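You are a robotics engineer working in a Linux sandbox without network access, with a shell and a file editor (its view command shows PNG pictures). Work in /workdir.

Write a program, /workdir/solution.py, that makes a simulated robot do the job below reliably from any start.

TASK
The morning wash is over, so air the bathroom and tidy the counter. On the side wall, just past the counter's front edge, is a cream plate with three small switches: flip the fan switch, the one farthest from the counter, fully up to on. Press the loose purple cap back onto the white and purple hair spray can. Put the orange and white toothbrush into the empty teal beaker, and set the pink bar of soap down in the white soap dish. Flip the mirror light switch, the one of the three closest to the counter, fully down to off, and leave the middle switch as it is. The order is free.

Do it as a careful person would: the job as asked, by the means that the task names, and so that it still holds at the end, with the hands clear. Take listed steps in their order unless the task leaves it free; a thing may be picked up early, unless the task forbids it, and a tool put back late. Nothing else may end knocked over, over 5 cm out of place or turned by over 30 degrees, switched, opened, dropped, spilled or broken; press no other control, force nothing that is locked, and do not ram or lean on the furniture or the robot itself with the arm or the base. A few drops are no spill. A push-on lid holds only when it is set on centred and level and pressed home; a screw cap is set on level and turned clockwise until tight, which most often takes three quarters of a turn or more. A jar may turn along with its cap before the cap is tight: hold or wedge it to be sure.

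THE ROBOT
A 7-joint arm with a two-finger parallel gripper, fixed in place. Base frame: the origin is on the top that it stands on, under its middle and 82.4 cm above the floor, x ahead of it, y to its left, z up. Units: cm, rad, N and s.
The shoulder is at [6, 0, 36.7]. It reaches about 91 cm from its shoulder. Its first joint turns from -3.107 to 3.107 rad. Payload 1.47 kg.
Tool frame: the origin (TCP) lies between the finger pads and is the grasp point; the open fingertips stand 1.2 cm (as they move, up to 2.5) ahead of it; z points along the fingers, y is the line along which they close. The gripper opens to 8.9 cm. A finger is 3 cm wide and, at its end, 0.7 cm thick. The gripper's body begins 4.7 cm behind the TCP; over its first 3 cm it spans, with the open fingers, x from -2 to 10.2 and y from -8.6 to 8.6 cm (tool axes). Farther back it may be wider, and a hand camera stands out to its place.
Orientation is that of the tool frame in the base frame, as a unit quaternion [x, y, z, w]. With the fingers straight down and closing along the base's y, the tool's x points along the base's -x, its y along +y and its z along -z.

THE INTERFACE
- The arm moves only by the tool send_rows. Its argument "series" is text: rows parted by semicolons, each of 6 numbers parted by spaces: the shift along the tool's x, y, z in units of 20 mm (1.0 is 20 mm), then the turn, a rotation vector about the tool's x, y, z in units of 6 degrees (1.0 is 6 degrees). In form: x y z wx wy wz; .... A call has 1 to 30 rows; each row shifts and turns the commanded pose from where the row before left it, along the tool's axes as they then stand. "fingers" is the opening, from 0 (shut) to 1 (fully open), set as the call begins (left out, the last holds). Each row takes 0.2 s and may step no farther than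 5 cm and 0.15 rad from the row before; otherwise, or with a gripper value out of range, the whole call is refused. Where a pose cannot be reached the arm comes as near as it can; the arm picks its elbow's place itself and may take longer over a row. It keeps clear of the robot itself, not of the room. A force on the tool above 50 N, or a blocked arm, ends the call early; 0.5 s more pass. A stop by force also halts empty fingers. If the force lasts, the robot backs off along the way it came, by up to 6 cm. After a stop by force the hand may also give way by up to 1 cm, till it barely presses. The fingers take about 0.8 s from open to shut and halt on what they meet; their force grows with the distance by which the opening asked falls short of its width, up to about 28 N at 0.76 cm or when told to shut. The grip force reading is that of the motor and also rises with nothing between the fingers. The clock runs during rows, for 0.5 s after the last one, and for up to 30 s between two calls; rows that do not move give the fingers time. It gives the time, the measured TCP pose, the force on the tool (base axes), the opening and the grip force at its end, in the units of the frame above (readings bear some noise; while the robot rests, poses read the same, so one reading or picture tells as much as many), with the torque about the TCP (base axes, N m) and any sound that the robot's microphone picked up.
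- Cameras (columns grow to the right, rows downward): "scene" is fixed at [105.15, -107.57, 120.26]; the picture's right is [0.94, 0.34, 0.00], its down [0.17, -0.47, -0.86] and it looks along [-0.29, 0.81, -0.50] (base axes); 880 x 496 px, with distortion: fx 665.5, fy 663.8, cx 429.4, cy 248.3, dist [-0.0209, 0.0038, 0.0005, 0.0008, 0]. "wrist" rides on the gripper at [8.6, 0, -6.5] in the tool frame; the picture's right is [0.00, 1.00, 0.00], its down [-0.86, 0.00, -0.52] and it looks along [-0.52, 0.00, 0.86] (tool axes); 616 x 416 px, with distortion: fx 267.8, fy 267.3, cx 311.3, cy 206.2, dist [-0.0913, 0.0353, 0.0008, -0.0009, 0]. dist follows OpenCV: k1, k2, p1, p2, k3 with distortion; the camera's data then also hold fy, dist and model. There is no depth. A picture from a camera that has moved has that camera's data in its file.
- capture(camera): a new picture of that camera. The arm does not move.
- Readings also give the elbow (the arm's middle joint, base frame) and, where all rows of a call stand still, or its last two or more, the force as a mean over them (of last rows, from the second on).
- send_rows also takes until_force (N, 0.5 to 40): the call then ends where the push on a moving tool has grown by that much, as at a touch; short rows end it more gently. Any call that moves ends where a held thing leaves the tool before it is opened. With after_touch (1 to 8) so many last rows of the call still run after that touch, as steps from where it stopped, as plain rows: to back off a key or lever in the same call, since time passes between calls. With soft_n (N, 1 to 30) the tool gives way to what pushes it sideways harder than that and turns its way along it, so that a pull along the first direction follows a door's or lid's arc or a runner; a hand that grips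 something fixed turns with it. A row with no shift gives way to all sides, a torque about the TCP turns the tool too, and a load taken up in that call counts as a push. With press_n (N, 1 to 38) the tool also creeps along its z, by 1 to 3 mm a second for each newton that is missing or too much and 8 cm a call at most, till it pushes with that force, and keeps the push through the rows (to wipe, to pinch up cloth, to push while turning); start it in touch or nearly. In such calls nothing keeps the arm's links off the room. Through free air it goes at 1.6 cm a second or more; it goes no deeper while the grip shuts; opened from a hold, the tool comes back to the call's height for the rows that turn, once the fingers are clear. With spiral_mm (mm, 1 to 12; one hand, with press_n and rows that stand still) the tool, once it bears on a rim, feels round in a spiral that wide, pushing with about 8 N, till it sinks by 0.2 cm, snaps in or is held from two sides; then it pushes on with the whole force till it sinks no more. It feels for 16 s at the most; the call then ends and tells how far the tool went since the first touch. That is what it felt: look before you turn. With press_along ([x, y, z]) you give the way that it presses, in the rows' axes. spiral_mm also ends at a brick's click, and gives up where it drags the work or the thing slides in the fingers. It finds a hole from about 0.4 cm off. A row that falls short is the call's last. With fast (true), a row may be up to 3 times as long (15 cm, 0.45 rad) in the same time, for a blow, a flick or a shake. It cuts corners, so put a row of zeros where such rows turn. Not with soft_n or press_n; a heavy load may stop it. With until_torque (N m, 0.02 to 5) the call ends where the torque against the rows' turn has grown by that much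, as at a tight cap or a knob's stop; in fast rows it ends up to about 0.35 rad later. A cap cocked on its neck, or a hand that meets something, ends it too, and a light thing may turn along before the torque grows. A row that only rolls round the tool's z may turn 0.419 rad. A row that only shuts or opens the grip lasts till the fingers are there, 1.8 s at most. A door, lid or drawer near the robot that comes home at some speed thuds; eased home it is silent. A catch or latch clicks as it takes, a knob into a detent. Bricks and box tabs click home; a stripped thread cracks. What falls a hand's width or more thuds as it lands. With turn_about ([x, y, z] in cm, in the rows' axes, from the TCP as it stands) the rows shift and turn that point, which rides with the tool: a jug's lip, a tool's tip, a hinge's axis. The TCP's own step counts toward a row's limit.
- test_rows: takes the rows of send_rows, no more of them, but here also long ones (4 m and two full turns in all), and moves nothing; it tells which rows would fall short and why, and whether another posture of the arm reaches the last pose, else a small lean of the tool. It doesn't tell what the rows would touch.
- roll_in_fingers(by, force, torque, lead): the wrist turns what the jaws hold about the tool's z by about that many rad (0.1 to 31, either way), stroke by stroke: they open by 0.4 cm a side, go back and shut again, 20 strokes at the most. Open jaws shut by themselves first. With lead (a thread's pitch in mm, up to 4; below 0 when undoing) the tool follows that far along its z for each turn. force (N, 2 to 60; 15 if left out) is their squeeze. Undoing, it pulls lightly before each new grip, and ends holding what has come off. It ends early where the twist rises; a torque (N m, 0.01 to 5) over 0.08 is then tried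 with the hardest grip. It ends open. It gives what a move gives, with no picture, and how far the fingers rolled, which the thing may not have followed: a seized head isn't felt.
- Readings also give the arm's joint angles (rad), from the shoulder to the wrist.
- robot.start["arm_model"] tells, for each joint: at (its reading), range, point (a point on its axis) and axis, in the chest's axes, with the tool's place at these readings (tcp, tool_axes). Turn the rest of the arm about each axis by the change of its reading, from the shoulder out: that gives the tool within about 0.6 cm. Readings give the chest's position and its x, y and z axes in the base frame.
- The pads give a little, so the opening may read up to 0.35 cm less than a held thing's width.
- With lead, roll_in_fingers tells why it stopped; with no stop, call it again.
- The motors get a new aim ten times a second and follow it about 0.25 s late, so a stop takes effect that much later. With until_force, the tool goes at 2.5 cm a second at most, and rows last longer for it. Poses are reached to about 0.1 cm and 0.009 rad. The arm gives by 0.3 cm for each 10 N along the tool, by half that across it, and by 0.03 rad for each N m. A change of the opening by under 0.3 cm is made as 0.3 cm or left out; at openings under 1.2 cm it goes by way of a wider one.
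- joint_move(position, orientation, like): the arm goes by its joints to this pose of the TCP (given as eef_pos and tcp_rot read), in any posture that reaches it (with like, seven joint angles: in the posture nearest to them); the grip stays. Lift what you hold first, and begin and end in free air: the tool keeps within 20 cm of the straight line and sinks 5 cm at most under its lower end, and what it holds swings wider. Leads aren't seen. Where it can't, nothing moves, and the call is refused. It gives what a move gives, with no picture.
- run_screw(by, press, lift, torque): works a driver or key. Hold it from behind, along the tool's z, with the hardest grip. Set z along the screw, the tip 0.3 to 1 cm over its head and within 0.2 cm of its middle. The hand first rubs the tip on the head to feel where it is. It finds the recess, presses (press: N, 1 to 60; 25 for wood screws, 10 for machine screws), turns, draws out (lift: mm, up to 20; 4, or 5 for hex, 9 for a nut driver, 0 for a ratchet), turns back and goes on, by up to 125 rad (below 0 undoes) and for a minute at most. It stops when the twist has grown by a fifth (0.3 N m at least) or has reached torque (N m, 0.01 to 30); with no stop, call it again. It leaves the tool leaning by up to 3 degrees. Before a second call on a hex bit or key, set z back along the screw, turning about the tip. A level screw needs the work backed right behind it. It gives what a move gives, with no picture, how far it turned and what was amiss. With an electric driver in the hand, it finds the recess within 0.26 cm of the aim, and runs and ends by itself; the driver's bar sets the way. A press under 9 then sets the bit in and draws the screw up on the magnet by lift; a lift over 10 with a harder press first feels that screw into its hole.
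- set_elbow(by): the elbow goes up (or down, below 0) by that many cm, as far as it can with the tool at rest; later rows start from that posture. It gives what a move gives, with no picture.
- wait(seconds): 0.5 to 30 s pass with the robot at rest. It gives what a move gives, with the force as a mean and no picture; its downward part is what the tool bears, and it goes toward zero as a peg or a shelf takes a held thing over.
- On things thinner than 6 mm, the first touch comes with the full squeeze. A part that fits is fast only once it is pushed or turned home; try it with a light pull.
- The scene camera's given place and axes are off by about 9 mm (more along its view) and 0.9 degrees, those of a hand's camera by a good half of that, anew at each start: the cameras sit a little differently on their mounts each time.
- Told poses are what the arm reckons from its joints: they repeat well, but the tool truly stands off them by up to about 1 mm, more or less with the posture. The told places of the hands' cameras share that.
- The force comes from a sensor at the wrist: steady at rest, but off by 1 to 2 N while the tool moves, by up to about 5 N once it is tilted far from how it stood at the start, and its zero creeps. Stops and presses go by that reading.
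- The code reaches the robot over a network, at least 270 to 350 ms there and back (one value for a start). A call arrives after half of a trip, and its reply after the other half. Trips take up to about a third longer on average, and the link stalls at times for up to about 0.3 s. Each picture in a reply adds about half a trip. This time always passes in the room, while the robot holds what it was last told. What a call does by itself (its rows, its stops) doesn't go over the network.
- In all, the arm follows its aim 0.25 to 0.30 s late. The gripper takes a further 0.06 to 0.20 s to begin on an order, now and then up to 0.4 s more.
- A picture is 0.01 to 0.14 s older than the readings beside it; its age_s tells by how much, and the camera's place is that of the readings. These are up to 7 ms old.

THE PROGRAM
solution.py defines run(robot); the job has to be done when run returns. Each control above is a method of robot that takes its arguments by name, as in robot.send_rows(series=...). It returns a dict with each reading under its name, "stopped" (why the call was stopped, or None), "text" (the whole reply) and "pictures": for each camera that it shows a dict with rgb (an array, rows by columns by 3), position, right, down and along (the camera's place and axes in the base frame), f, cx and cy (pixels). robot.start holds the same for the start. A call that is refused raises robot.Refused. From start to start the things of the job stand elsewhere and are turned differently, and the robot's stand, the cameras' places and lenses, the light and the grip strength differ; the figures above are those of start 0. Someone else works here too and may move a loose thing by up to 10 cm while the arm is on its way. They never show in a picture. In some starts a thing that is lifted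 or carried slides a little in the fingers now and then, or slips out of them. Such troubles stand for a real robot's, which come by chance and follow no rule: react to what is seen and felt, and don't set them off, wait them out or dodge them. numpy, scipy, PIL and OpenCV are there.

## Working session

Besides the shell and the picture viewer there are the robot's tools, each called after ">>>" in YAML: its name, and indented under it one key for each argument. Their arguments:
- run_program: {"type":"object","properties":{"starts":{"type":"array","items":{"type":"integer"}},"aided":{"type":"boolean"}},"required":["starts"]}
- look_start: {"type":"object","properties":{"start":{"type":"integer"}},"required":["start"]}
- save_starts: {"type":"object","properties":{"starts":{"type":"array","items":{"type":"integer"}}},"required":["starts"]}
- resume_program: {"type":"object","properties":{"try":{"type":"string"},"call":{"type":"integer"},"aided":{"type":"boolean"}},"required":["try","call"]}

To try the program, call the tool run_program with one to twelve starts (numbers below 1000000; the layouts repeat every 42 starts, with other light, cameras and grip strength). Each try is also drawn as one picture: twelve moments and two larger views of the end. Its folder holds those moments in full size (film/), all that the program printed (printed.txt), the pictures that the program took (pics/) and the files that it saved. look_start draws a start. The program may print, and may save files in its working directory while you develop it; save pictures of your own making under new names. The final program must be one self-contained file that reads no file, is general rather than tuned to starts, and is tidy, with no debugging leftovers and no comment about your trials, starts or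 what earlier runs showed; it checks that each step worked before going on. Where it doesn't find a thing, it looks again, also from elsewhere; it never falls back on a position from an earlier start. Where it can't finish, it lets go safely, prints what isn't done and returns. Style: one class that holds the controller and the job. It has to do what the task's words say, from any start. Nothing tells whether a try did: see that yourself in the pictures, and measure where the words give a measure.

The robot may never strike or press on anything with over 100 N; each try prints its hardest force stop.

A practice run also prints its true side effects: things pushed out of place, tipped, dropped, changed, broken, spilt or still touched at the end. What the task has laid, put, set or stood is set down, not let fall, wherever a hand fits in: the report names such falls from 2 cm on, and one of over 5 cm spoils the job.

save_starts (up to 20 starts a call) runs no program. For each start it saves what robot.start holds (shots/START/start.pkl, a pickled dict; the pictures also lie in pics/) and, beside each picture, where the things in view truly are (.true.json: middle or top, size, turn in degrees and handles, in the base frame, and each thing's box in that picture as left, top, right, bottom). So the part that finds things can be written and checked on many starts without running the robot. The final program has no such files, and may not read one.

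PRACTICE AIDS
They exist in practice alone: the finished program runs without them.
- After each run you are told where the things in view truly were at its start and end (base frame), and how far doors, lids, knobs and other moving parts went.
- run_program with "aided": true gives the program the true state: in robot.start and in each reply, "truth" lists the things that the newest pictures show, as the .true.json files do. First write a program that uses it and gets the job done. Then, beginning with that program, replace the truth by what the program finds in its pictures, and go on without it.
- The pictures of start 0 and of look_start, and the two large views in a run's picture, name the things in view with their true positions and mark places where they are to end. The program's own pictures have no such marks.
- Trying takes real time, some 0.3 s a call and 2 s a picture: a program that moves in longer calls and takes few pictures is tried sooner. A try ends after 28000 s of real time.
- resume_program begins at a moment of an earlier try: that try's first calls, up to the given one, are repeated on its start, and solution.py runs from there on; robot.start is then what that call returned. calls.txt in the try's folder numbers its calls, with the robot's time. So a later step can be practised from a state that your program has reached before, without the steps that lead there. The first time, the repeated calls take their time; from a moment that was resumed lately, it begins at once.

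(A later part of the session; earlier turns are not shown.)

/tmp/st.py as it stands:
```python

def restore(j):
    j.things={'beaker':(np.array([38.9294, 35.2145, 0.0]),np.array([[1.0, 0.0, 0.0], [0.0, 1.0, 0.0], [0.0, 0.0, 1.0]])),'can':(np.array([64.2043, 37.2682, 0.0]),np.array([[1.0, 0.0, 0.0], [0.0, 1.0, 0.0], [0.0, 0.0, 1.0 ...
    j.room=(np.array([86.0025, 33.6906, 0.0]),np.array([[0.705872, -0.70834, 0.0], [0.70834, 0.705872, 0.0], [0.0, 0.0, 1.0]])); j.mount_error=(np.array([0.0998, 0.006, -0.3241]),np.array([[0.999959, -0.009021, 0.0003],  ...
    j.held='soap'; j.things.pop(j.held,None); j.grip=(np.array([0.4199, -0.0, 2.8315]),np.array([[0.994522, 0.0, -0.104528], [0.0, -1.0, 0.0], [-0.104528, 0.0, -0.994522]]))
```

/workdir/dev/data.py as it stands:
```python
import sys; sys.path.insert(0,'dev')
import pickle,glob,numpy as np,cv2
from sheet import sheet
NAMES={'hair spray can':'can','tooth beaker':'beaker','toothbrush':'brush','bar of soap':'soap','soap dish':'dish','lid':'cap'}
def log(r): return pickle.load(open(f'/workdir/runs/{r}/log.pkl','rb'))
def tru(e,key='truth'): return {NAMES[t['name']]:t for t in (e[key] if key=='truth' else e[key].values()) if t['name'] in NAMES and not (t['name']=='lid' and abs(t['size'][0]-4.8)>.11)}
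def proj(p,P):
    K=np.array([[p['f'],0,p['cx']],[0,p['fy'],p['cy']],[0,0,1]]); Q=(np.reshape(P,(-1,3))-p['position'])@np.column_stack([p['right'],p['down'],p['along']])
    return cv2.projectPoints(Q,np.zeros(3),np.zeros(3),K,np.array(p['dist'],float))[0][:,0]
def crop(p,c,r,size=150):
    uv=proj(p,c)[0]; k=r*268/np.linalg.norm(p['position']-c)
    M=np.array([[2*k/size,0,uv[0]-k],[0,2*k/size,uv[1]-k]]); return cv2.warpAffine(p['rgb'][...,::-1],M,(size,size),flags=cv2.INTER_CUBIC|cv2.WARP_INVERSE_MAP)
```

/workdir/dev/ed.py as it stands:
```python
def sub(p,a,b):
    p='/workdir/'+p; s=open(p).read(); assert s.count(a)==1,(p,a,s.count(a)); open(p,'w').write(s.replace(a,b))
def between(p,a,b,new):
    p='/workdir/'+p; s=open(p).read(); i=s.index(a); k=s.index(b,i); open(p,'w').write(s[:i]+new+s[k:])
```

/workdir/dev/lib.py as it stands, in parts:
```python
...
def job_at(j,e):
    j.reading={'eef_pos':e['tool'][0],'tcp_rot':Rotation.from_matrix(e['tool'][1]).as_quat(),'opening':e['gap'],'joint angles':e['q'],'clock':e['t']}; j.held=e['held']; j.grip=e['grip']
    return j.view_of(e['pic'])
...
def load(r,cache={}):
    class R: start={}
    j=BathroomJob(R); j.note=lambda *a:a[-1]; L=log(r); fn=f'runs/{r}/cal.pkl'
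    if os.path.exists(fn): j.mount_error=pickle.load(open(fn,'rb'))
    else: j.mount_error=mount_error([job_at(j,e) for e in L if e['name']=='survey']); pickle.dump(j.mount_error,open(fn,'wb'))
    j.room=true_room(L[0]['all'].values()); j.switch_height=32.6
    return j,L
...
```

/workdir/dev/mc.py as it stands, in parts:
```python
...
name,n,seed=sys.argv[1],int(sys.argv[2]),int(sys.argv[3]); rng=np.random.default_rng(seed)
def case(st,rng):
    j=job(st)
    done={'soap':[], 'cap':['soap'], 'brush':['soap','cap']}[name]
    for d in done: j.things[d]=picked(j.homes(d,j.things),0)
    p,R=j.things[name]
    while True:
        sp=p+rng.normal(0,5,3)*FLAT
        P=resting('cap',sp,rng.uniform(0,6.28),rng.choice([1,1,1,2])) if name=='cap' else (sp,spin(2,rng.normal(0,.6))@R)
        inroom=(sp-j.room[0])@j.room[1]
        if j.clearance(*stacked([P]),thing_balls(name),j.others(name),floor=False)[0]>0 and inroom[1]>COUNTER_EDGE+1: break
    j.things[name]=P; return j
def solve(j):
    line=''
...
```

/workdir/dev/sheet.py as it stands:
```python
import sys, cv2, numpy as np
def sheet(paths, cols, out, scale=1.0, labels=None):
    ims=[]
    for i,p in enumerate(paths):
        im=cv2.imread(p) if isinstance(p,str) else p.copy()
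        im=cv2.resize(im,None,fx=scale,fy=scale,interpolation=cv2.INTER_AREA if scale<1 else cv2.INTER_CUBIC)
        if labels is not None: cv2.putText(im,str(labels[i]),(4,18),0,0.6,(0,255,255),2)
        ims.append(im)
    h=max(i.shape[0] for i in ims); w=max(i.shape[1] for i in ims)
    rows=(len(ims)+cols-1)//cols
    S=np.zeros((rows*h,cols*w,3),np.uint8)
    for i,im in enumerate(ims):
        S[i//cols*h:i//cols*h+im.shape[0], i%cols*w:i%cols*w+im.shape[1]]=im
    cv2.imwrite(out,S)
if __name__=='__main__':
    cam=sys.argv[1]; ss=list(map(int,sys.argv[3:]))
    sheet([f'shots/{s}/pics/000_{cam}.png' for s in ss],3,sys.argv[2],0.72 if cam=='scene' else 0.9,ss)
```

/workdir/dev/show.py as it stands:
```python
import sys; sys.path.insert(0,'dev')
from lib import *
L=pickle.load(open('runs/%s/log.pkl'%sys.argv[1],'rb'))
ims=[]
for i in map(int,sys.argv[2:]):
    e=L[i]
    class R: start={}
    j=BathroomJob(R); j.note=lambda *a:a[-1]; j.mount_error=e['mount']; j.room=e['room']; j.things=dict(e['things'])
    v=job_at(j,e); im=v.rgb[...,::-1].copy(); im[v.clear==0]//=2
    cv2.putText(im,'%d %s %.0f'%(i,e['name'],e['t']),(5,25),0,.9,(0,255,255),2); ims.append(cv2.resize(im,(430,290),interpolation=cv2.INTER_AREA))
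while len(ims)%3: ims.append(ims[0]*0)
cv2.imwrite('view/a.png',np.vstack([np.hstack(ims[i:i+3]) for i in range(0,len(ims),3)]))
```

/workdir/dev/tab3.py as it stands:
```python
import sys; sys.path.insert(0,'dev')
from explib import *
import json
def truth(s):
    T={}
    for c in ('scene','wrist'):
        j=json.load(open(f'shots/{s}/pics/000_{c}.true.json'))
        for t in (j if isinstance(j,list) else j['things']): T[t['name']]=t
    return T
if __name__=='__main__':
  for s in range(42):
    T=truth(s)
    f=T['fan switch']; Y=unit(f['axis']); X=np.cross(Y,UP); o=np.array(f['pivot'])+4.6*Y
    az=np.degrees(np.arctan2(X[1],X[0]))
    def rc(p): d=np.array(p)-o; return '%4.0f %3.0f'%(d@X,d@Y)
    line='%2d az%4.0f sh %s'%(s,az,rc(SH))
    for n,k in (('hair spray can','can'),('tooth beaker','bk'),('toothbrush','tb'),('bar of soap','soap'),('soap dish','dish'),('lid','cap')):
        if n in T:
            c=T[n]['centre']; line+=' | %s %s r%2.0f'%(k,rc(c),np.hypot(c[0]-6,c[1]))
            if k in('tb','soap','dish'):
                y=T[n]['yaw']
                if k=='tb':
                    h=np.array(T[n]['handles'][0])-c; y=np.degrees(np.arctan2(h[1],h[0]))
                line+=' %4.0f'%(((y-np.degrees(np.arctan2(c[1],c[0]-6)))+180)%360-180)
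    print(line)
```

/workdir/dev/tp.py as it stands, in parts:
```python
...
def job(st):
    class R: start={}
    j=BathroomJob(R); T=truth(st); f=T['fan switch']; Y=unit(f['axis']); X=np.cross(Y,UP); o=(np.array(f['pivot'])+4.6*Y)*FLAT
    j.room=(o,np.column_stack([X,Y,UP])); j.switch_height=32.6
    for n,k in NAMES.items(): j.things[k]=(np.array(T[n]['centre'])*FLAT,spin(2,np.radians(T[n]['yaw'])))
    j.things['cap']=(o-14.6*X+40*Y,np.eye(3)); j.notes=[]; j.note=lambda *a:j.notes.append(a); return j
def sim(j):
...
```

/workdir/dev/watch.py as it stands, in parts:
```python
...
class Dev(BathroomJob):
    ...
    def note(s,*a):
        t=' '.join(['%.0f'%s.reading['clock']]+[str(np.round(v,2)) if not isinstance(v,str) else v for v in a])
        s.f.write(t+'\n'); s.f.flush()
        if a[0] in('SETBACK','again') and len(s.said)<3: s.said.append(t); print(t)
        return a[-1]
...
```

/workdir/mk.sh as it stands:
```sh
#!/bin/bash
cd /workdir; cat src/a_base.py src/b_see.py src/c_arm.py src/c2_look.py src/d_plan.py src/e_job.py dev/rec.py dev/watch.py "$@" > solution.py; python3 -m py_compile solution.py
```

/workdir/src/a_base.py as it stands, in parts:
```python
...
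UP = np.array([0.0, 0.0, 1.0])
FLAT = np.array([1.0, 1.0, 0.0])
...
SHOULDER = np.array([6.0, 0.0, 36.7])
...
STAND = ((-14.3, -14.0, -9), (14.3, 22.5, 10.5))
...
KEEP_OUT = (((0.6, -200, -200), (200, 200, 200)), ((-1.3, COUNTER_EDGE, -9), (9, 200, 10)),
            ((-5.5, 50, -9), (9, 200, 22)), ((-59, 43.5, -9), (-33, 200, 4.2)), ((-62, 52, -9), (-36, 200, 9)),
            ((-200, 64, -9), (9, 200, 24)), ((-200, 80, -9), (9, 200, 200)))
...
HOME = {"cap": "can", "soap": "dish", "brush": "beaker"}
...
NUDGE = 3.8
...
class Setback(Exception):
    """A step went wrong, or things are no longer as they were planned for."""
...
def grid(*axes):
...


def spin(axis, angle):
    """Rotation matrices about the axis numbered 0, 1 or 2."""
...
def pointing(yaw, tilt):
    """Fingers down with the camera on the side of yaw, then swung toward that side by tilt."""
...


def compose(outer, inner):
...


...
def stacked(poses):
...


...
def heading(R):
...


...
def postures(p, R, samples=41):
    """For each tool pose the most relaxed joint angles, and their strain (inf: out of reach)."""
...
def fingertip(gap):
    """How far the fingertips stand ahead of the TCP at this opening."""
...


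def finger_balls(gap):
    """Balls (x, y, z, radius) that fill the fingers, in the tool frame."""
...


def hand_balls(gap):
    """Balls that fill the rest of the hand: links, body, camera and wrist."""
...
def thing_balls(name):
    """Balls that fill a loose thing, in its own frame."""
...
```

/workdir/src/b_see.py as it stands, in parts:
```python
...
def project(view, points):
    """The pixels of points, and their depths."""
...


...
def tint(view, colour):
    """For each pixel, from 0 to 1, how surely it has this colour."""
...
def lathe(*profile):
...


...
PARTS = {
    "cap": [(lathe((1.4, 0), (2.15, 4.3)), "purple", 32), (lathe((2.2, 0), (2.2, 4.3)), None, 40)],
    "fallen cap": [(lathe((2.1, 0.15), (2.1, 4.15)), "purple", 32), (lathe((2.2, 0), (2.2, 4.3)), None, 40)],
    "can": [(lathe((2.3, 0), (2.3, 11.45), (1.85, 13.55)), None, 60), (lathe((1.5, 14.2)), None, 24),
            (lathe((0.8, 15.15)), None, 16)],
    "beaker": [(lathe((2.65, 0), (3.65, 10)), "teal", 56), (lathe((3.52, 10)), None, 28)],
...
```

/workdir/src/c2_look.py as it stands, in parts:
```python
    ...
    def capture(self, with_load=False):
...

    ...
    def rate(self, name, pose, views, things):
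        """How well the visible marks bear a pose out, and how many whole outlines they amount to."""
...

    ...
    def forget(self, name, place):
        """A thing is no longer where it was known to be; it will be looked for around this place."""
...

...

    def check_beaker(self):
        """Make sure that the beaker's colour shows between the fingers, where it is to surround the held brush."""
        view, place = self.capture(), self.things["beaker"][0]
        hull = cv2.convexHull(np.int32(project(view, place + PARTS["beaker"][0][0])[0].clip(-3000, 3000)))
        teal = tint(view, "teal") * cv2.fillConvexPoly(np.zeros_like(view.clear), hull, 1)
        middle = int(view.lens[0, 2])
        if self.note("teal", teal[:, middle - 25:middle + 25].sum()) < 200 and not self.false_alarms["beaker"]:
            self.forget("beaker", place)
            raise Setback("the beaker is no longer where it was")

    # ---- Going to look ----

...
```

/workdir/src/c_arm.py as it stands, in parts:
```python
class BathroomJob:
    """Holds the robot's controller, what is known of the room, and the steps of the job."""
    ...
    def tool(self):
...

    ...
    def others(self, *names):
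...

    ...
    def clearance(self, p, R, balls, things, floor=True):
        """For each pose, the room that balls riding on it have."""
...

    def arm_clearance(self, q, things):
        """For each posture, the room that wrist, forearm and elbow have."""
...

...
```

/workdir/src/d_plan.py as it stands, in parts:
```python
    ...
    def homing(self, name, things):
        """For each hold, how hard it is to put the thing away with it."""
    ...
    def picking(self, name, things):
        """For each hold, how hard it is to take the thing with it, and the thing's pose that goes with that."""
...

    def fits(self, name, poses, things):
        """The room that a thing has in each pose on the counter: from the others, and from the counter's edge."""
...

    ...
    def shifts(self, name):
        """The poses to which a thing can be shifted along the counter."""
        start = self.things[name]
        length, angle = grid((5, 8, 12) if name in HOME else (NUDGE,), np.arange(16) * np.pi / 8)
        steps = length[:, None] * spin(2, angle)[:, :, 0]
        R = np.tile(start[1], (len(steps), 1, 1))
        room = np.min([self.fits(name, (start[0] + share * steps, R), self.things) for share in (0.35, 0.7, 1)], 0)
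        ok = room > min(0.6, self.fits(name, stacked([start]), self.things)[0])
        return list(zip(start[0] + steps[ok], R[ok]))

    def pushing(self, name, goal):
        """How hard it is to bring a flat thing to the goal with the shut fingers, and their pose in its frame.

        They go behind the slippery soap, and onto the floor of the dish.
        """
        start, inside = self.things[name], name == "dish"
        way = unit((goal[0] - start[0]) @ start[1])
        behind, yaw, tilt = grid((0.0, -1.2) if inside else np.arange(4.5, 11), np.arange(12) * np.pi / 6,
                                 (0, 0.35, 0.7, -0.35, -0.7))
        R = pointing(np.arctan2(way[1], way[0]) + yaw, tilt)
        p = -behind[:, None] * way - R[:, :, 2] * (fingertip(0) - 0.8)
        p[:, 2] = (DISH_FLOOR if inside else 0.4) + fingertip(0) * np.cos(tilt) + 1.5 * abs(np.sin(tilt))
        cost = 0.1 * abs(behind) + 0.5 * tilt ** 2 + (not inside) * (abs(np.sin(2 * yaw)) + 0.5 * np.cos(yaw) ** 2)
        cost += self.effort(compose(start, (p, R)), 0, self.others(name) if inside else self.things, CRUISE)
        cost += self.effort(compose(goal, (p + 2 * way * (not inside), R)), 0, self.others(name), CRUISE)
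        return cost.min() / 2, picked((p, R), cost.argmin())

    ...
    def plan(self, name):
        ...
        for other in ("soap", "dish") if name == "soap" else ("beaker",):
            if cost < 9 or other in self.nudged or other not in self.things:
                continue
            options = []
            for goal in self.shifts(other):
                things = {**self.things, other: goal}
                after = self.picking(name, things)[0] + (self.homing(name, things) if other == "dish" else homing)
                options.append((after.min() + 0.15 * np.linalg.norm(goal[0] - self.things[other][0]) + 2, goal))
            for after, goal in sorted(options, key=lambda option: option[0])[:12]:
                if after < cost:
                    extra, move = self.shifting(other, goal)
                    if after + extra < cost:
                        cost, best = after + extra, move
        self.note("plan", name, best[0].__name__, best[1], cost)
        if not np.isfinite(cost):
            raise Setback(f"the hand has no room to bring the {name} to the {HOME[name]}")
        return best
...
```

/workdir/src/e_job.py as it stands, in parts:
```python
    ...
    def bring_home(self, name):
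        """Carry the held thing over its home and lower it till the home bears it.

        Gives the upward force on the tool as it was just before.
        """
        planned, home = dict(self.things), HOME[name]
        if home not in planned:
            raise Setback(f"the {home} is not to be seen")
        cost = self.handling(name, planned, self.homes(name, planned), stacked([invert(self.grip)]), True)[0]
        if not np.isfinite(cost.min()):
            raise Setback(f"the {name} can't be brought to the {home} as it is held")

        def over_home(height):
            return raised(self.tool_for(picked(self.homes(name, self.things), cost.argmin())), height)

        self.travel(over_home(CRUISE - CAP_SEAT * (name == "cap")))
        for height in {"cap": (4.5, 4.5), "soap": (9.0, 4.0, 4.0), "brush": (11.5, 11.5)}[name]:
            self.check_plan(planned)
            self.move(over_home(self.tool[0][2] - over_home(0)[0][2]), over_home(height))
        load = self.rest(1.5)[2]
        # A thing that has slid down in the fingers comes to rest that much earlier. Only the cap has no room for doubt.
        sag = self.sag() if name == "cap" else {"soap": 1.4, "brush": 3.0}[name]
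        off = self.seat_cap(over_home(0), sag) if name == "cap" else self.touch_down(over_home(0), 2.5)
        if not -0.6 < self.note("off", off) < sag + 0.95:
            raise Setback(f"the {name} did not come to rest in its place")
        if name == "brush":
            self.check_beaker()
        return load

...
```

View /workdir/view/a.png

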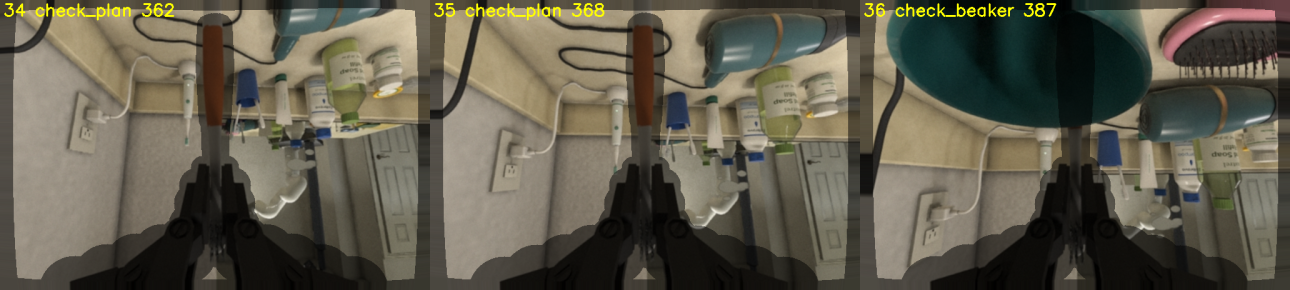

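```bash
cd /workdir; cat > dev/bk.py <<'EOF'
from lib import *
def beakerviews():
    out=[]
    for r in sorted(glob.glob('runs/029_*')+glob.glob('runs/03[34]_*')+glob.glob('runs/04[02-9]_*')+glob.glob('runs/05*_*')):
        try: L=pickle.load(open(r+'/log.pkl','rb'))
        except Exception: continue
        for i,e in enumerate(L):
            if e['name']=='check_beaker' and 'mount' in e and 'tooth beaker' in e['all']:
                row=[]
                for e in L[i-1:i+1]:
                    class R: start={}
                    j=BathroomJob(R); j.note=lambda *a:a[-1]; j.mount_error=e['mount']; j.room=e['room']; j.things=dict(e['things'])
                    row.append((j,job_at(j,e)))
                out.append((r[5:],row,np.array(e['all']['tooth beaker']['centre'])*FLAT))
    return out
EOF
cat > /tmp/c8.py <<'EOF'
import sys; sys.path.insert(0,'dev')
from bk import *
V=beakerviews(); ims=[]; o=[]
for r,row,true in V:
    j,v=row[1]; R=j.tool[1]
    o.append((R[2,0],R[2,2],*row[0][0].rate('beaker',j.things['beaker'],[row[0][1]],{}),*j.rate('beaker',j.things['beaker'],[v],{})))
o=np.array(o); idx=np.lexsort((o[:,1],np.sign(o[:,0])))
print(len(o),'camera below',(o[:,0]<0).sum())
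for i in idx[::3]: print(V[i][0],o[i])
for i in idx[np.linspace(0,len(idx)-1,16).astype(int)]:
    j,v=V[i][1][1]; im=v.rgb[...,::-1].copy(); im[v.clear==0]//=2; ims.append(cv2.resize(im,(320,216),interpolation=cv2.INTER_AREA))
cv2.imwrite('view/a.png',np.vstack([np.hstack(ims[i:i+4]) for i in range(0,16,4)]))
EOF
python3 /tmp/c8.py; python3 dev/st.py 029 033 034 040 043 | tail -1 | tr '|' '\n' | grep "off \|teal"
```

```text
48 camera below 24
034_start29 [-0.62 -0.78  1.05  0.26  0.82  0.75]
034_start28 [-0.75 -0.66  1.11  0.12  0.73  0.68]
043_start1006 [-0.75 -0.66  0.93  0.13  0.71  0.67]
034_start35 [-0.85 -0.53  0.    0.    0.91  0.6 ]
043_start1004 [-0.85 -0.52  0.    0.    0.5   0.57]
043_start1005 [-0.98 -0.2   0.    0.    0.15  0.27]
033_start2 [-0.98 -0.2   0.    0.    0.44  0.48]
040_start1019 [-0.98 -0.19  0.    0.    0.4   0.48]
033_start8 [ 0.75 -0.67  0.    0.    1.13  0.15]
043_start1015 [ 0.85 -0.53  0.    0.    0.03  0.17]
043_start1000 [ 0.85 -0.52  0.    0.    0.69  0.18]
033_start13 [ 0.85 -0.52  0.    0.    0.68  0.14]
040_start1008 [ 0.85 -0.52  0.    0.    1.07  0.19]
033_start16 [ 0.86 -0.52  0.    0.    0.9   0.13]
043_start1002 [ 0.98 -0.2   0.56  0.01  0.91  0.05]
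034_start22 [ 0.98 -0.2   0.    0.    0.31  0.01]
 off brush n56: -0.60(1003) -0.52 .. 0.10 .. 0.38 1.77(1001) 
 off cap n53: -0.19(23) 0.01 .. 0.08 .. 0.88 1.19(1011) 
 off soap n54: -0.03(32) -0.02 .. 0.05 .. 1.17 1.51(1000) 
 teal n47: 155.83(1000) 303.39 .. 8873.41 .. 15386.40 18211.87(23) 
```

View /workdir/view/a.png

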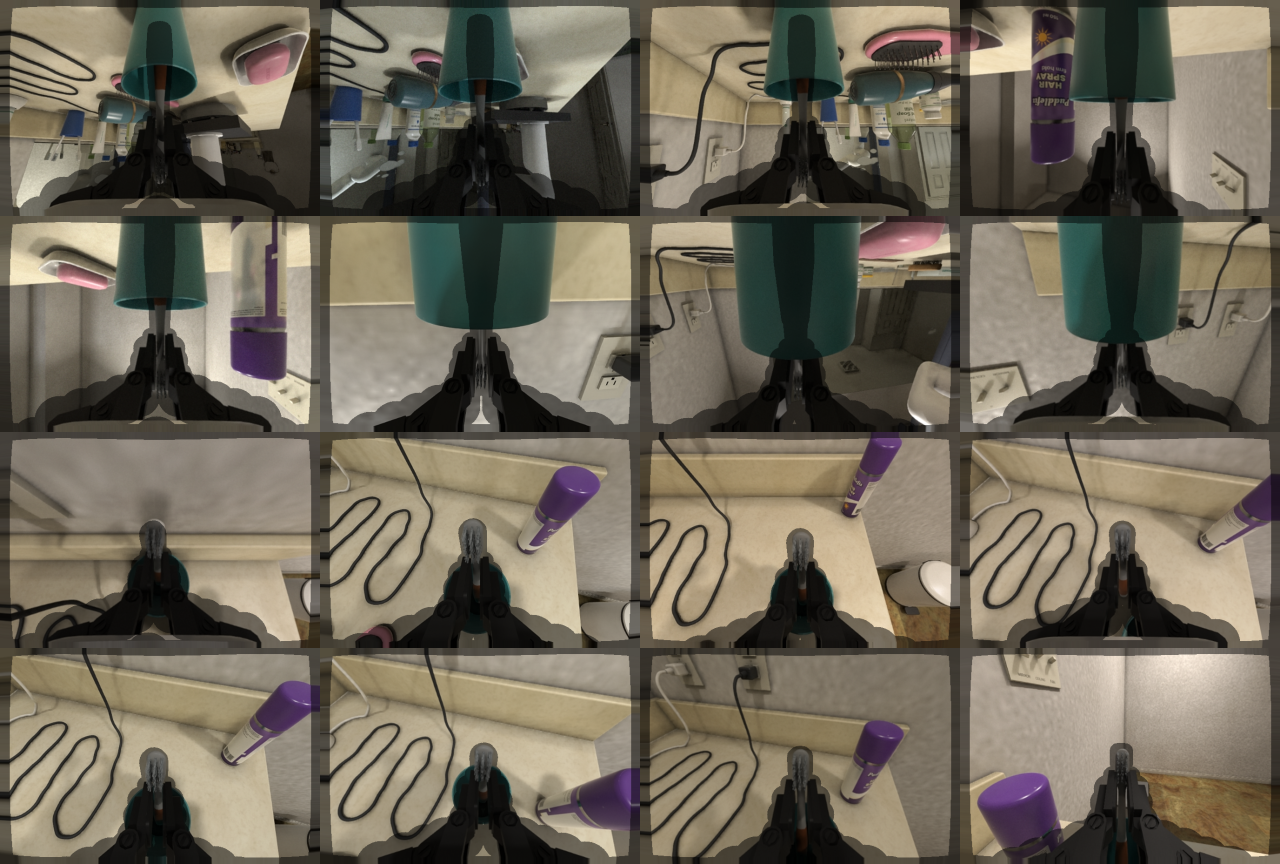

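```bash
cd /workdir; cat > /tmp/c9.py <<'EOF'
import sys; sys.path.insert(0,'dev')
from bk import *
V=beakerviews(); o=[]
def sil(v,place,grow=0):
    P=place+lathe(*[(2.65+z/10+grow,z+grow*(z>9)) for z in np.arange(0,10.1,2)]); px,d=project(v,P); px=px[d>1]
    return cv2.fillConvexPoly(np.zeros_like(v.clear),cv2.convexHull(np.int32(px.clip(-3000,3000))),1) if len(px)>2 else v.clear*0
def feat(v,teal,place):
    a=sil(v,place,-.6)*v.clear; b=(sil(v,place,3)>sil(v,place,.8))*v.clear
    return (teal*a).sum()/max(a.sum(),1),a.sum(),(teal*b).sum()/max(b.sum(),1),b.sum()
for r,row,true in V:
    j,v=row[1]; R=j.tool[1]; place=j.things['beaker'][0]
    N=open('runs/%s/notes.txt'%r).read().split('\n'); t=j.reading['clock']
    off=[float(l.split()[2]) for l in N if l.startswith('%.0f off'%t)][-1]
    sh=[feat(v,sil(v,place+d*spin(2,a)[:,0]),place) for d in (4,7) for a in np.arange(8)*np.pi/4]
    sh=np.array(sh); caught=((sh[:,0]<.6)&(sh[:,1]>150))|(sh[:,2]>.2)
    o.append((R[2,0],np.linalg.norm(true-place),off,*feat(v,tint(v,'teal'),place),caught[:8].mean(),caught[8:].mean()))
o=np.array(o)
print('off',np.sort(o[:,2]))
for r in o[np.argsort(o[:,0])]:
    if r[1]>1 or r[3]<.8 or r[5]>.08: print(r)
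for m in (o[:,0]<0,o[:,0]>0): print('caught',o[m,7].mean(),o[m,8].mean())
EOF
python3 /tmp/c9.py
```

```text
off [-0.6  -0.52 -0.4  -0.18 -0.15 -0.14 -0.1  -0.1  -0.1  -0.05 -0.01 -0.01 -0.    0.02  0.03  0.04  0.05  0.06  0.07  0.07  0.08  0.08  0.08  0.09  0.1   0.11  0.12  0.13
  0.13  0.14  0.14  0.14  0.15  0.16  0.16  0.16  0.16  0.17  0.18  0.18  0.2   0.21  0.21  0.22  0.25  0.31  0.38  1.77]
[   -0.75     5.24    -0.6      0.91 13642.       0.35 55660.       1.       1.  ]
[   -0.75     0.12     0.08     1.   12462.       0.1  46424.       1.       1.  ]
[   -0.75     0.11     0.05     1.   12779.       0.09 46795.       1.       1.  ]
[    0.85     6.64    -0.52     0.      13.       0.   26619.       0.25     0.38]
[    0.85     0.21     0.16     0.59    23.       0.   22814.       0.38     0.5 ]
[    0.85     0.15     0.07     0.       0.       0.   19896.       0.25     0.38]
[    0.85     0.12    -0.1      0.       0.       0.   18239.       0.25     0.38]
[    0.85     6.64    -0.18     0.       3.       0.   20869.       0.25     0.5 ]
[    0.85     0.15    -0.1      0.55     2.       0.   20541.       0.5      0.5 ]
[    0.86     0.05     0.12     0.73    11.       0.   20081.       0.25     0.5 ]
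[    0.87     0.17     0.22     0.37    51.       0.   24346.       0.12     0.38]
[    0.98     0.24     0.14     0.66   707.       0.   18677.       0.75     1.  ]
[    0.98     0.1      0.09     0.       0.       0.   20339.       0.25     0.25]
[    0.98     0.12    -0.1      0.     237.       0.   17265.       0.75     1.  ]
[    0.98     0.16     0.14     0.       0.       0.   19907.       0.25     0.5 ]
[    0.98     0.16     0.21     0.59     1.       0.   21619.       0.25     0.38]
[   0.99    0.09    0.31    0.      0.      0.01 9319.      0.      0.38]
caught 0.9322916666666666 1.0
caught 0.3385416666666667 0.4895833333333333
```

```bash
cd /workdir; grep "off -0.4\|off -0.18\|off -0.52" runs/0[34]*/notes.txt; cat > /tmp/d.py <<'EOF'
import glob,re,numpy as np
n=0
for r in sorted(glob.glob('runs/029_*')+glob.glob('runs/03[34]_*')+glob.glob('runs/04[0-3]_*')):
    try: N=open(r+'/notes.txt').read().split('\n')
    except: continue
    n+=1; touched=set()
    for l in N:
        w=l.split()
        if len(w)<3: continue
        if w[1]=='plan': cur=w[4]; mv=w[3]
        if w[1]=='gap': touched.add(cur)
        if w[1]=='plan' and mv=='push': touched.add(cur)
        if w[1]=='T' and w[2]=='MOVED' and w[3] not in touched:
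            v=[float(x) for x in re.findall(r'-?\d+\.?\d*',l)][1:]
            if 2<np.hypot(*v[:2])<15: print(r[5:],w[0],w[3],'%.1f'%np.hypot(*v[:2]),'tcp',v[4:7],'target',cur if 'cur' in dir() else '')
print(n)
EOF
python3 /tmp/d.py
```

```text
runs/033_start19/notes.txt:451 off -0.4
runs/043_start1000/notes.txt:716 off -0.18
runs/043_start1015/notes.txt:455 off -0.52
029_start4 174 soap 9.0 tcp [0.0, 0.11, 5.46] target soap
033_start1 450 brush 5.1 tcp [0.09, -4.6, 5.98] target brush
033_start19 182 soap 5.2 tcp [-0.3, -0.22, 5.44] target soap
034_start25 394 brush 6.5 tcp [4.13, 0.42, 5.68] target brush
034_start27 169 soap 7.1 tcp [-0.25, 0.09, 5.47] target soap
034_start30 170 soap 9.6 tcp [-0.19, -0.16, 5.42] target soap
040_start1014 175 soap 8.6 tcp [-0.27, -0.24, 5.45] target soap
040_start28 174 soap 8.7 tcp [-0.22, -0.09, 5.31] target soap
040_start36 200 soap 6.5 tcp [0.17, 0.02, 5.49] target soap
042_start41 878 dish 4.4 tcp [-0.6, 8.78, 22.81] target soap
043_start1000 87 soap 8.2 tcp [0.01, 0.04, 5.48] target soap
043_start1001 88 soap 5.4 tcp [-0.09, 0.01, 5.48] target soap
043_start1002 278 beaker 8.7 tcp [-0.14, 0.0, 8.23] target beaker
63
```

```bash
cd /workdir; cat > /tmp/e.py <<'EOF'
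import sys; sys.path.insert(0,'dev')
from ed import *
between('src/c2_look.py','    def check_beaker(self','    # ---- Going to look','''    def check_beaker(self, off):
        """Make sure that the held brush stands in the beaker.

        It must not have sunk to the counter's level, and the beaker's colour has to show between the fingers.
        """
        view, place = self.capture(), self.things["beaker"][0]
        hull = cv2.convexHull(np.int32(project(view, place + PARTS["beaker"][0][0])[0].clip(-3000, 3000)))
        teal = tint(view, "teal") * cv2.fillConvexPoly(np.zeros_like(view.clear), hull, 1)
        middle = int(view.lens[0, 2])
        if (off < -0.2 or self.note("teal", teal[:, middle - 25:middle + 25].sum()) < 200) and not self.false_alarms["beaker"]:
            self.forget("beaker", place)
            raise Setback("the beaker is no longer where it was")

''')
sub('src/e_job.py','self.check_beaker()','self.check_beaker(off)')
sub('dev/mc.py','''        sp=p+rng.normal(0,5,3)*FLAT
''','''        sp=p+rng.normal(0,5,3)*FLAT
        if MOVER:
            P=(p+rng.uniform(5,10)*spin(2,rng.uniform(0,6.283))[:,0],spin(2,rng.normal(0,.15))@R)
            if j.fits(name,stacked([P]),j.things)[0]>-2.5 and j.clearance(*stacked([P]),thing_balls(name),j.others(name),floor=False)[0]>.5: break
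            continue
''')
sub('dev/mc.py','def case(','MOVER=seed>=100\ndef case(')
EOF
python3 /tmp/e.py && ./mk.sh; (python3 dev/mc.py soap 126 100 & python3 dev/mc.py soap 126 101; wait); (python3 dev/mc.py cap 126 100 & python3 dev/mc.py brush 168 100; wait)
```

```text
soap ok 121 of 126 23s {'': 107, 'push:dish': 4, 'lay_down:soap': 3, 'push:soap': 12}
soap ok 124 of 126 30s {'': 101, 'push:soap': 17, 'lay_down:soap': 4, 'push:dish': 4}
cap ok 125 of 126 65s {'': 122, 'lay_down:cap': 3, 'slide:beaker': 1}
brush ok 167 of 168 87s {'': 147, 'lay_down:brush': 19, 'slide:beaker': 2}
```

```bash
cd /workdir; cat > dev/mcshow.py <<'EOF'
import sys; sys.path.insert(0,'dev')
from tp import *
import pickle
ims=[]
for f in sys.argv[1:]:
  name=f.split('_')[0]
  for st,T,room in pickle.load(open('/tmp/bad_%s.pkl'%f,'rb')):
    im=np.full((220,400,3),255,np.uint8); S=4
    px=lambda P:np.int32((((P-room[0])@room[1])[...,:2]-[-98,58])*[S,-S])
    cv2.rectangle(im,(0,0),(399,219),(0,0,0)); cv2.line(im,(0,int((58-16.2)*S)),(400,int((58-16.2)*S)),(128,128,128))
    for lo,hi in KEEP_OUT[2:5]: cv2.rectangle(im,(int((lo[0]+98)*S),int((58-lo[1])*S)),(int((hi[0]+98)*S),0),(200,200,200))
    (a,b,_),(c,d,_)=STAND; cv2.polylines(im,[px(np.array([(a,b,0),(a,d,0),(c,d,0),(c,b,0)]))],True,(0,0,0),2); cv2.circle(im,px(SHOULDER).tolist(),28,(0,0,0))
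    for k,(p,R) in T.items():
        cv2.fillConvexPoly(im,cv2.convexHull(px(p+thing_balls(k)[:,:3]*[1.12,1.15,1]@R.T)),{'cap':(200,0,150),'can':(90,90,90),'beaker':(150,150,0),'soap':(180,150,255),'dish':(200,200,200),'brush':(0,120,255)}[k])
        if k=='brush': cv2.line(im,px(p-9.5*R[:,0]).tolist(),px(p+9.5*R[:,0]).tolist(),(0,120,255),4); cv2.circle(im,px(p+8*R[:,0]).tolist(),4,(255,0,0),-1)
    p,R=T[name]
    cv2.putText(im,'%s %d r%.0f up%.0f'%(name,st,np.linalg.norm((p-SHOULDER)*FLAT),R[2,2]),(200,212),0,.45,(0,0,0)); ims.append(im)
while len(ims)%3: ims.append(ims[0]*0)
cv2.imwrite('view/a.png',np.vstack([np.hstack(ims[i:i+3]) for i in range(0,len(ims),3)]))
EOF
python3 dev/mcshow.py soap_100 soap_101 cap_100 brush_100; python3 dev/show.py 043_start1001 $(awk '$1>=88 && $1<=99 && $2=="pic"{print $3}' runs/043_start1001/notes.txt) && cp view/a.png view/b.png; python3 dev/mcshow.py soap_100 soap_101 cap_100 brush_100
```

```text
(no output)
```

View /workdir/view/a.png

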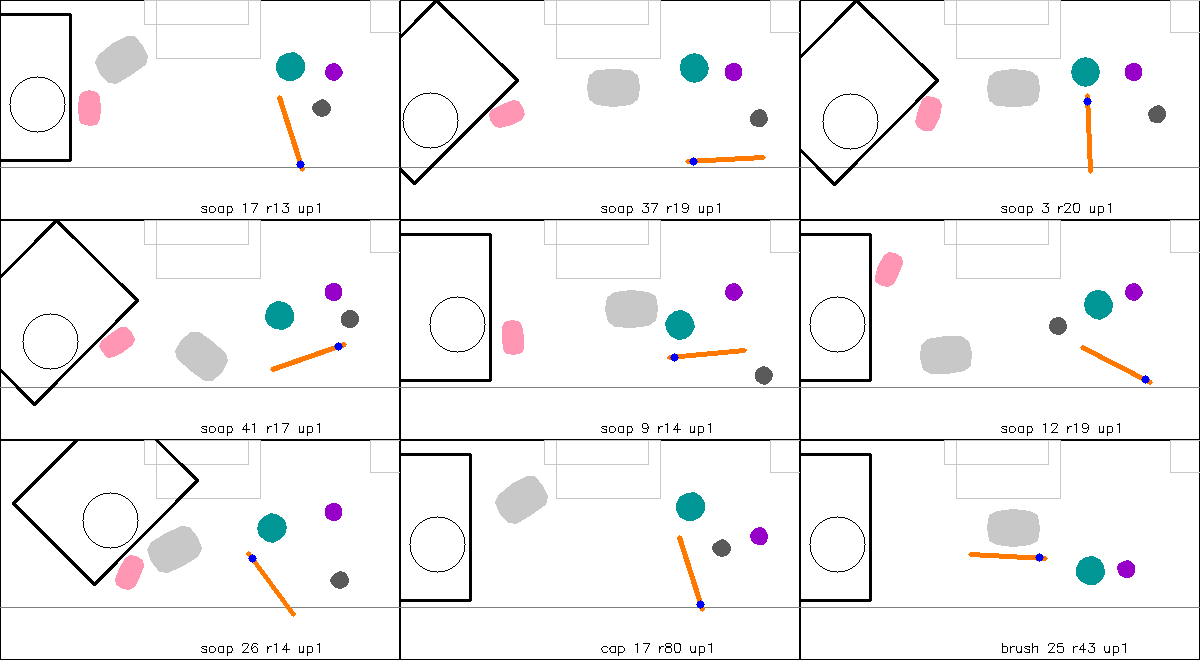

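View /workdir/view/b.png

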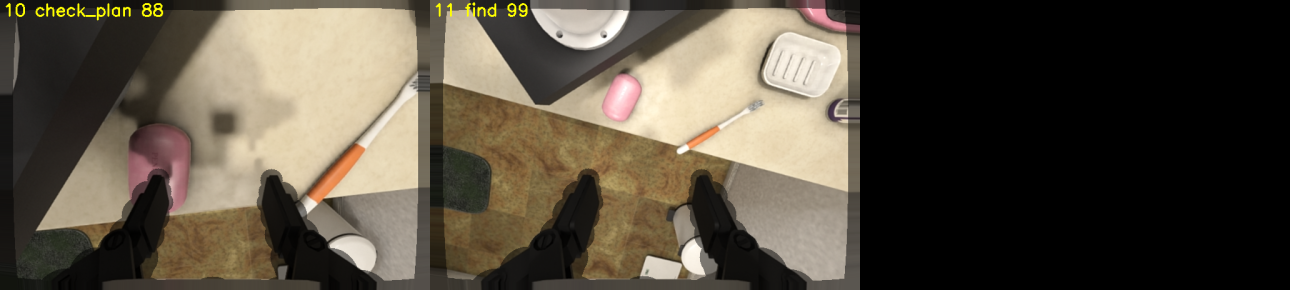

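```bash
cd /workdir; cat > /tmp/c10.py <<'EOF'
import sys; sys.path.insert(0,'dev')
from tp import *
import pickle
C=[c for f in ('soap_100','soap_101') for c in pickle.load(open('/tmp/bad_%s.pkl'%f,'rb'))]
L=pickle.load(open('runs/043_start1001/log.pkl','rb')); C.append((1001%42,L[12]['things'],L[12]['room']))
pickle.dump(C,open('/tmp/hard_soap.pkl','wb'))
for st,T,room in C:
    j=job(st); j.things=dict(T); j.room=room; hom=j.homing('soap',j.things); o=[]
    for goal in j.shifts('soap'):
        after=(j.picking('soap',{**j.things,'soap':goal})[0]+hom).min(); c=j.pushing('soap',goal)[0]; d=goal[0]-T['soap'][0]
        o.append((np.degrees(np.arctan2(d[1],d[0])),np.linalg.norm(d),after,c))
    o=np.array(o); print(st,T['soap'][0],'n',len(o),'after ok',np.isfinite(o[:,2]).sum(),'push ok',[(int(a),int(round(b)),round(float(d),1),round(float(c),1)) for a,b,c,d in o if np.isfinite(d)])
EOF
python3 /tmp/c10.py
```

```text
17 [18.93 -1.02  0.  ] n 13 after ok 7 push ok [(90, 5, 2.4, inf), (-90, 5, 2.8, inf), (-67, 5, 13.1, inf), (-90, 8, 2.8, inf), (-67, 8, 10.0, inf)]
37 [18.36 14.65  0.  ] n 18 after ok 17 push ok [(-67, 5, 4.1, inf), (-67, 8, 3.4, 4.5)]
3 [18.46 15.12  0.  ] n 17 after ok 16 push ok [(-67, 5, 2.9, 5.9), (-67, 8, 2.2, 3.5)]
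41 [17.95 11.54  0.  ] n 12 after ok 8 push ok []
9 [19.8  -3.41  0.  ] n 26 after ok 17 push ok [(67, 5, 2.4, inf), (90, 5, 2.1, inf), (112, 5, 1.5, inf), (-112, 5, 1.7, inf), (-90, 5, 1.9, inf), (-67, 5, 2.7, inf), (67, 8, 2.4, 6.6), (90, 8, 1.7, inf), (-90, 8, 1.8, inf), (-67, 8, 2.7, 5.1), (67, 12, 2.4, 2.6), (90, 12, 1.7, inf)]
12 [18.77 13.62  0.  ] n 26 after ok 18 push ok [(67, 5, 4.4, inf), (90, 5, 2.3, inf), (-90, 5, 2.1, inf), (67, 8, 4.3, 2.9), (90, 8, 2.3, inf), (-90, 8, 2.2, inf), (90, 12, 2.2, inf), (-90, 12, 2.4, inf)]
26 [18.47 -5.77  0.  ] n 2 after ok 1 push ok []
35 [17.8  -2.98  0.  ] n 8 after ok 8 push ok []
```

```bash
cd /workdir; cat > /tmp/c11.py <<'EOF'
import sys; sys.path.insert(0,'dev')
from tp import *
import pickle
C=pickle.load(open('/tmp/hard_soap.pkl','rb'))
for st,T,room in [C[i] for i in (0,3,6,7)]:
    j=job(st); j.things=dict(T); j.room=room; start=T['soap']
    print(st,start[0],np.degrees(heading(start[1])).round(),'fits',j.fits('soap',stacked([start]),j.things),[(int(np.degrees(np.arctan2(*(g[0]-start[0])[1::-1]))),int(round(np.linalg.norm(g[0]-start[0])))) for g in j.shifts('soap')])
    for ang in (90,67,45,22,-22,-45,-67,-90):
        way=spin(2,np.radians(ang))[:,0]@start[1]
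        behind,yaw,tilt=grid(np.arange(4.5,11),np.arange(12)*np.pi/6,(0,.35,.7,-.35,-.7))
        R=pointing(np.arctan2(way[1],way[0])+yaw,tilt); p=-behind[:,None]*way-R[:,:,2]*(fingertip(0)-.8); p[:,2]=.4+fingertip(0)*np.cos(tilt)+1.5*abs(np.sin(tilt))
        P=compose(start,(p,R)); room_=np.minimum(j.clearance(*P,hand_balls(0),j.things),j.clearance(*P,finger_balls(0),j.things,floor=False)); ok=room_>.4
        lo,s1=postures(*P); hi,s2=postures(P[0]+19*UP,P[1]); a=np.minimum(j.arm_clearance(lo,j.things),j.arm_clearance(hi,j.things))
        print('   ',ang,'clear',ok.sum(),'ik low',(ok&np.isfinite(s1)).sum(),'ik high',(ok&np.isfinite(s1+s2)).sum(),'arm',(ok&np.isfinite(s1+s2)&(a>.4)).sum(),'best room %.2f'%room_.max())
EOF
python3 /tmp/c11.py
```

```text
17 [18.93 -1.02  0.  ] -91.0 fits [1.78] [(0, 5), (90, 5), (-90, 5), (-67, 5), (-45, 5), (-22, 5), (-90, 8), (-67, 8), (-45, 8), (-22, 8), (0, 12), (-45, 12), (-22, 12)]
    90 clear 76 ik low 76 ik high 76 arm 60 best room 3.09
    67 clear 2 ik low 2 ik high 2 arm 2 best room 0.45
    45 clear 0 ik low 0 ik high 0 arm 0 best room -0.83
    22 clear 0 ik low 0 ik high 0 arm 0 best room -1.03
    -22 clear 0 ik low 0 ik high 0 arm 0 best room -1.03
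    -45 clear 0 ik low 0 ik high 0 arm 0 best room -0.89
    -67 clear 0 ik low 0 ik high 0 arm 0 best room 0.39
    -90 clear 28 ik low 28 ik high 28 arm 23 best room 1.24
41 [17.95 11.54  0.  ] 79.0 fits [0.55] [(0, 5), (22, 5), (45, 5), (67, 5), (-67, 5), (-45, 5), (-22, 5), (0, 8), (22, 8), (45, 8), (67, 8), (67, 12)]
    90 clear 44 ik low 44 ik high 44 arm 40 best room 2.12
    67 clear 0 ik low 0 ik high 0 arm 0 best room -0.16
    45 clear 0 ik low 0 ik high 0 arm 0 best room -1.45
    22 clear 0 ik low 0 ik high 0 arm 0 best room -2.01
    -22 clear 0 ik low 0 ik high 0 arm 0 best room -2.01
    -45 clear 0 ik low 0 ik high 0 arm 0 best room -1.10
    -67 clear 0 ik low 0 ik high 0 arm 0 best room -0.32
    -90 clear 62 ik low 62 ik high 62 arm 59 best room 2.42
26 [18.47 -5.77  0.  ] 111.0 fits [0.74] [(0, 5), (-90, 5)]
    90 clear 90 ik low 90 ik high 90 arm 80 best room 3.52
    67 clear 0 ik low 0 ik high 0 arm 0 best room 0.30
    45 clear 0 ik low 0 ik high 0 arm 0 best room -0.57
    22 clear 0 ik low 0 ik high 0 arm 0 best room -1.49
    -22 clear 0 ik low 0 ik high 0 arm 0 best room -1.56
    -45 clear 0 ik low 0 ik high 0 arm 0 best room -1.01
    -67 clear 0 ik low 0 ik high 0 arm 0 best room -0.01
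    -90 clear 0 ik low 0 ik high 0 arm 0 best room -0.53
35 [17.8  -2.98  0.  ] 122.0 fits [-0.2] [(22, 5), (45, 5), (67, 5), (22, 8), (45, 8), (67, 8), (44, 12), (67, 12)]
    90 clear 64 ik low 64 ik high 64 arm 52 best room 2.26
    67 clear 0 ik low 0 ik high 0 arm 0 best room -0.28
    45 clear 0 ik low 0 ik high 0 arm 0 best room -1.25
    22 clear 0 ik low 0 ik high 0 arm 0 best room -2.16
    -22 clear 0 ik low 0 ik high 0 arm 0 best room -2.16
    -45 clear 0 ik low 0 ik high 0 arm 0 best room -1.45
    -67 clear 0 ik low 0 ik high 0 arm 0 best room -0.35
    -90 clear 37 ik low 37 ik high 37 arm 32 best room 1.98
```

```bash
cd /workdir; cat > /tmp/e.py <<'EOF'
import sys; sys.path.insert(0,'dev')
from ed import *
sub('src/d_plan.py','length, angle = grid((5, 8, 12) if name in HOME else (NUDGE,), np.arange(16) * np.pi / 8)','length, angle = grid((5, 8, 12, 17) if name in HOME else (NUDGE,), np.arange(32) * np.pi / 16)')
sub('src/d_plan.py','(0, 0.35, 0.7, -0.35, -0.7))','(0, 0.35, 0.7, 0.95, -0.35, -0.7, -0.95))')
sub('src/d_plan.py','key=lambda option: option[0])[:12]:','key=lambda option: option[0]):')
EOF
python3 /tmp/e.py && ./mk.sh; cat > /tmp/c12.py <<'EOF'
import sys; sys.path.insert(0,'dev')
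from tp import *
import pickle
for st,T,room in pickle.load(open('/tmp/hard_soap.pkl','rb')):
    j=job(st); j.things=dict(T); j.room=room; t=time.time(); print(st,sim(j).split('| cap')[0],'%.0fs'%(time.time()-t))
EOF
python3 /tmp/c12.py & python3 dev/tp.py > /tmp/tp.txt; wait; grep -c NONE /tmp/tp.txt; grep "push\|slide\|s)" /tmp/tp.txt
```

```text
17  | soap NONE  5s
37  | soap push:soap:6.8[10.  7.] 0.1 (6s)  8s
3  | soap push:soap:9.0[-3. -7.] 3.5 (5s)  6s
41  | soap push:soap:8.8[14.  9.] 0.3  4s
9  | soap push:soap:8.8[ 5. 11.] 2.6 (6s)  9s
12  | soap push:soap:10.3[2. 8.] 4.6 (6s)  8s
26  | soap NONE  2s
35  | soap push:soap:14.8[14.  9.] 5.5  3s
0
10 | soap push:soap:8.3[16.  7.] 1.1 | cap 0.9 | brush 0.3
11 | soap push:soap:7.2[ -7. -16.] 1.5 | cap 0.4 | brush 1.2
14 | soap push:soap:5.8[  2. -12.] 0.5 (5s) | cap 2.0 | brush 1.4
20 | soap push:soap:5.0[-3. -4.] 1.5 (5s) | cap 0.0 | brush lay_down:brush:1.5 0.4
22 | soap push:dish:5.0[3. 3.] 2.0 | cap 0.1 | brush 0.6
26 | soap push:soap:8.1[ 8. -2.] 2.7 | cap 0.0 | brush 0.7
39 | soap push:soap:5.2[-3. -4.] 1.2 | cap 0.0 | brush 1.2
40 | soap push:soap:6.0[  9. -14.] 0.2 (4s) | cap lay_down:cap:4.9 0.2 | brush 0.5
41 | soap push:soap:4.9[-1. -5.] 0.9 | cap 0.5 | brush 1.3
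```

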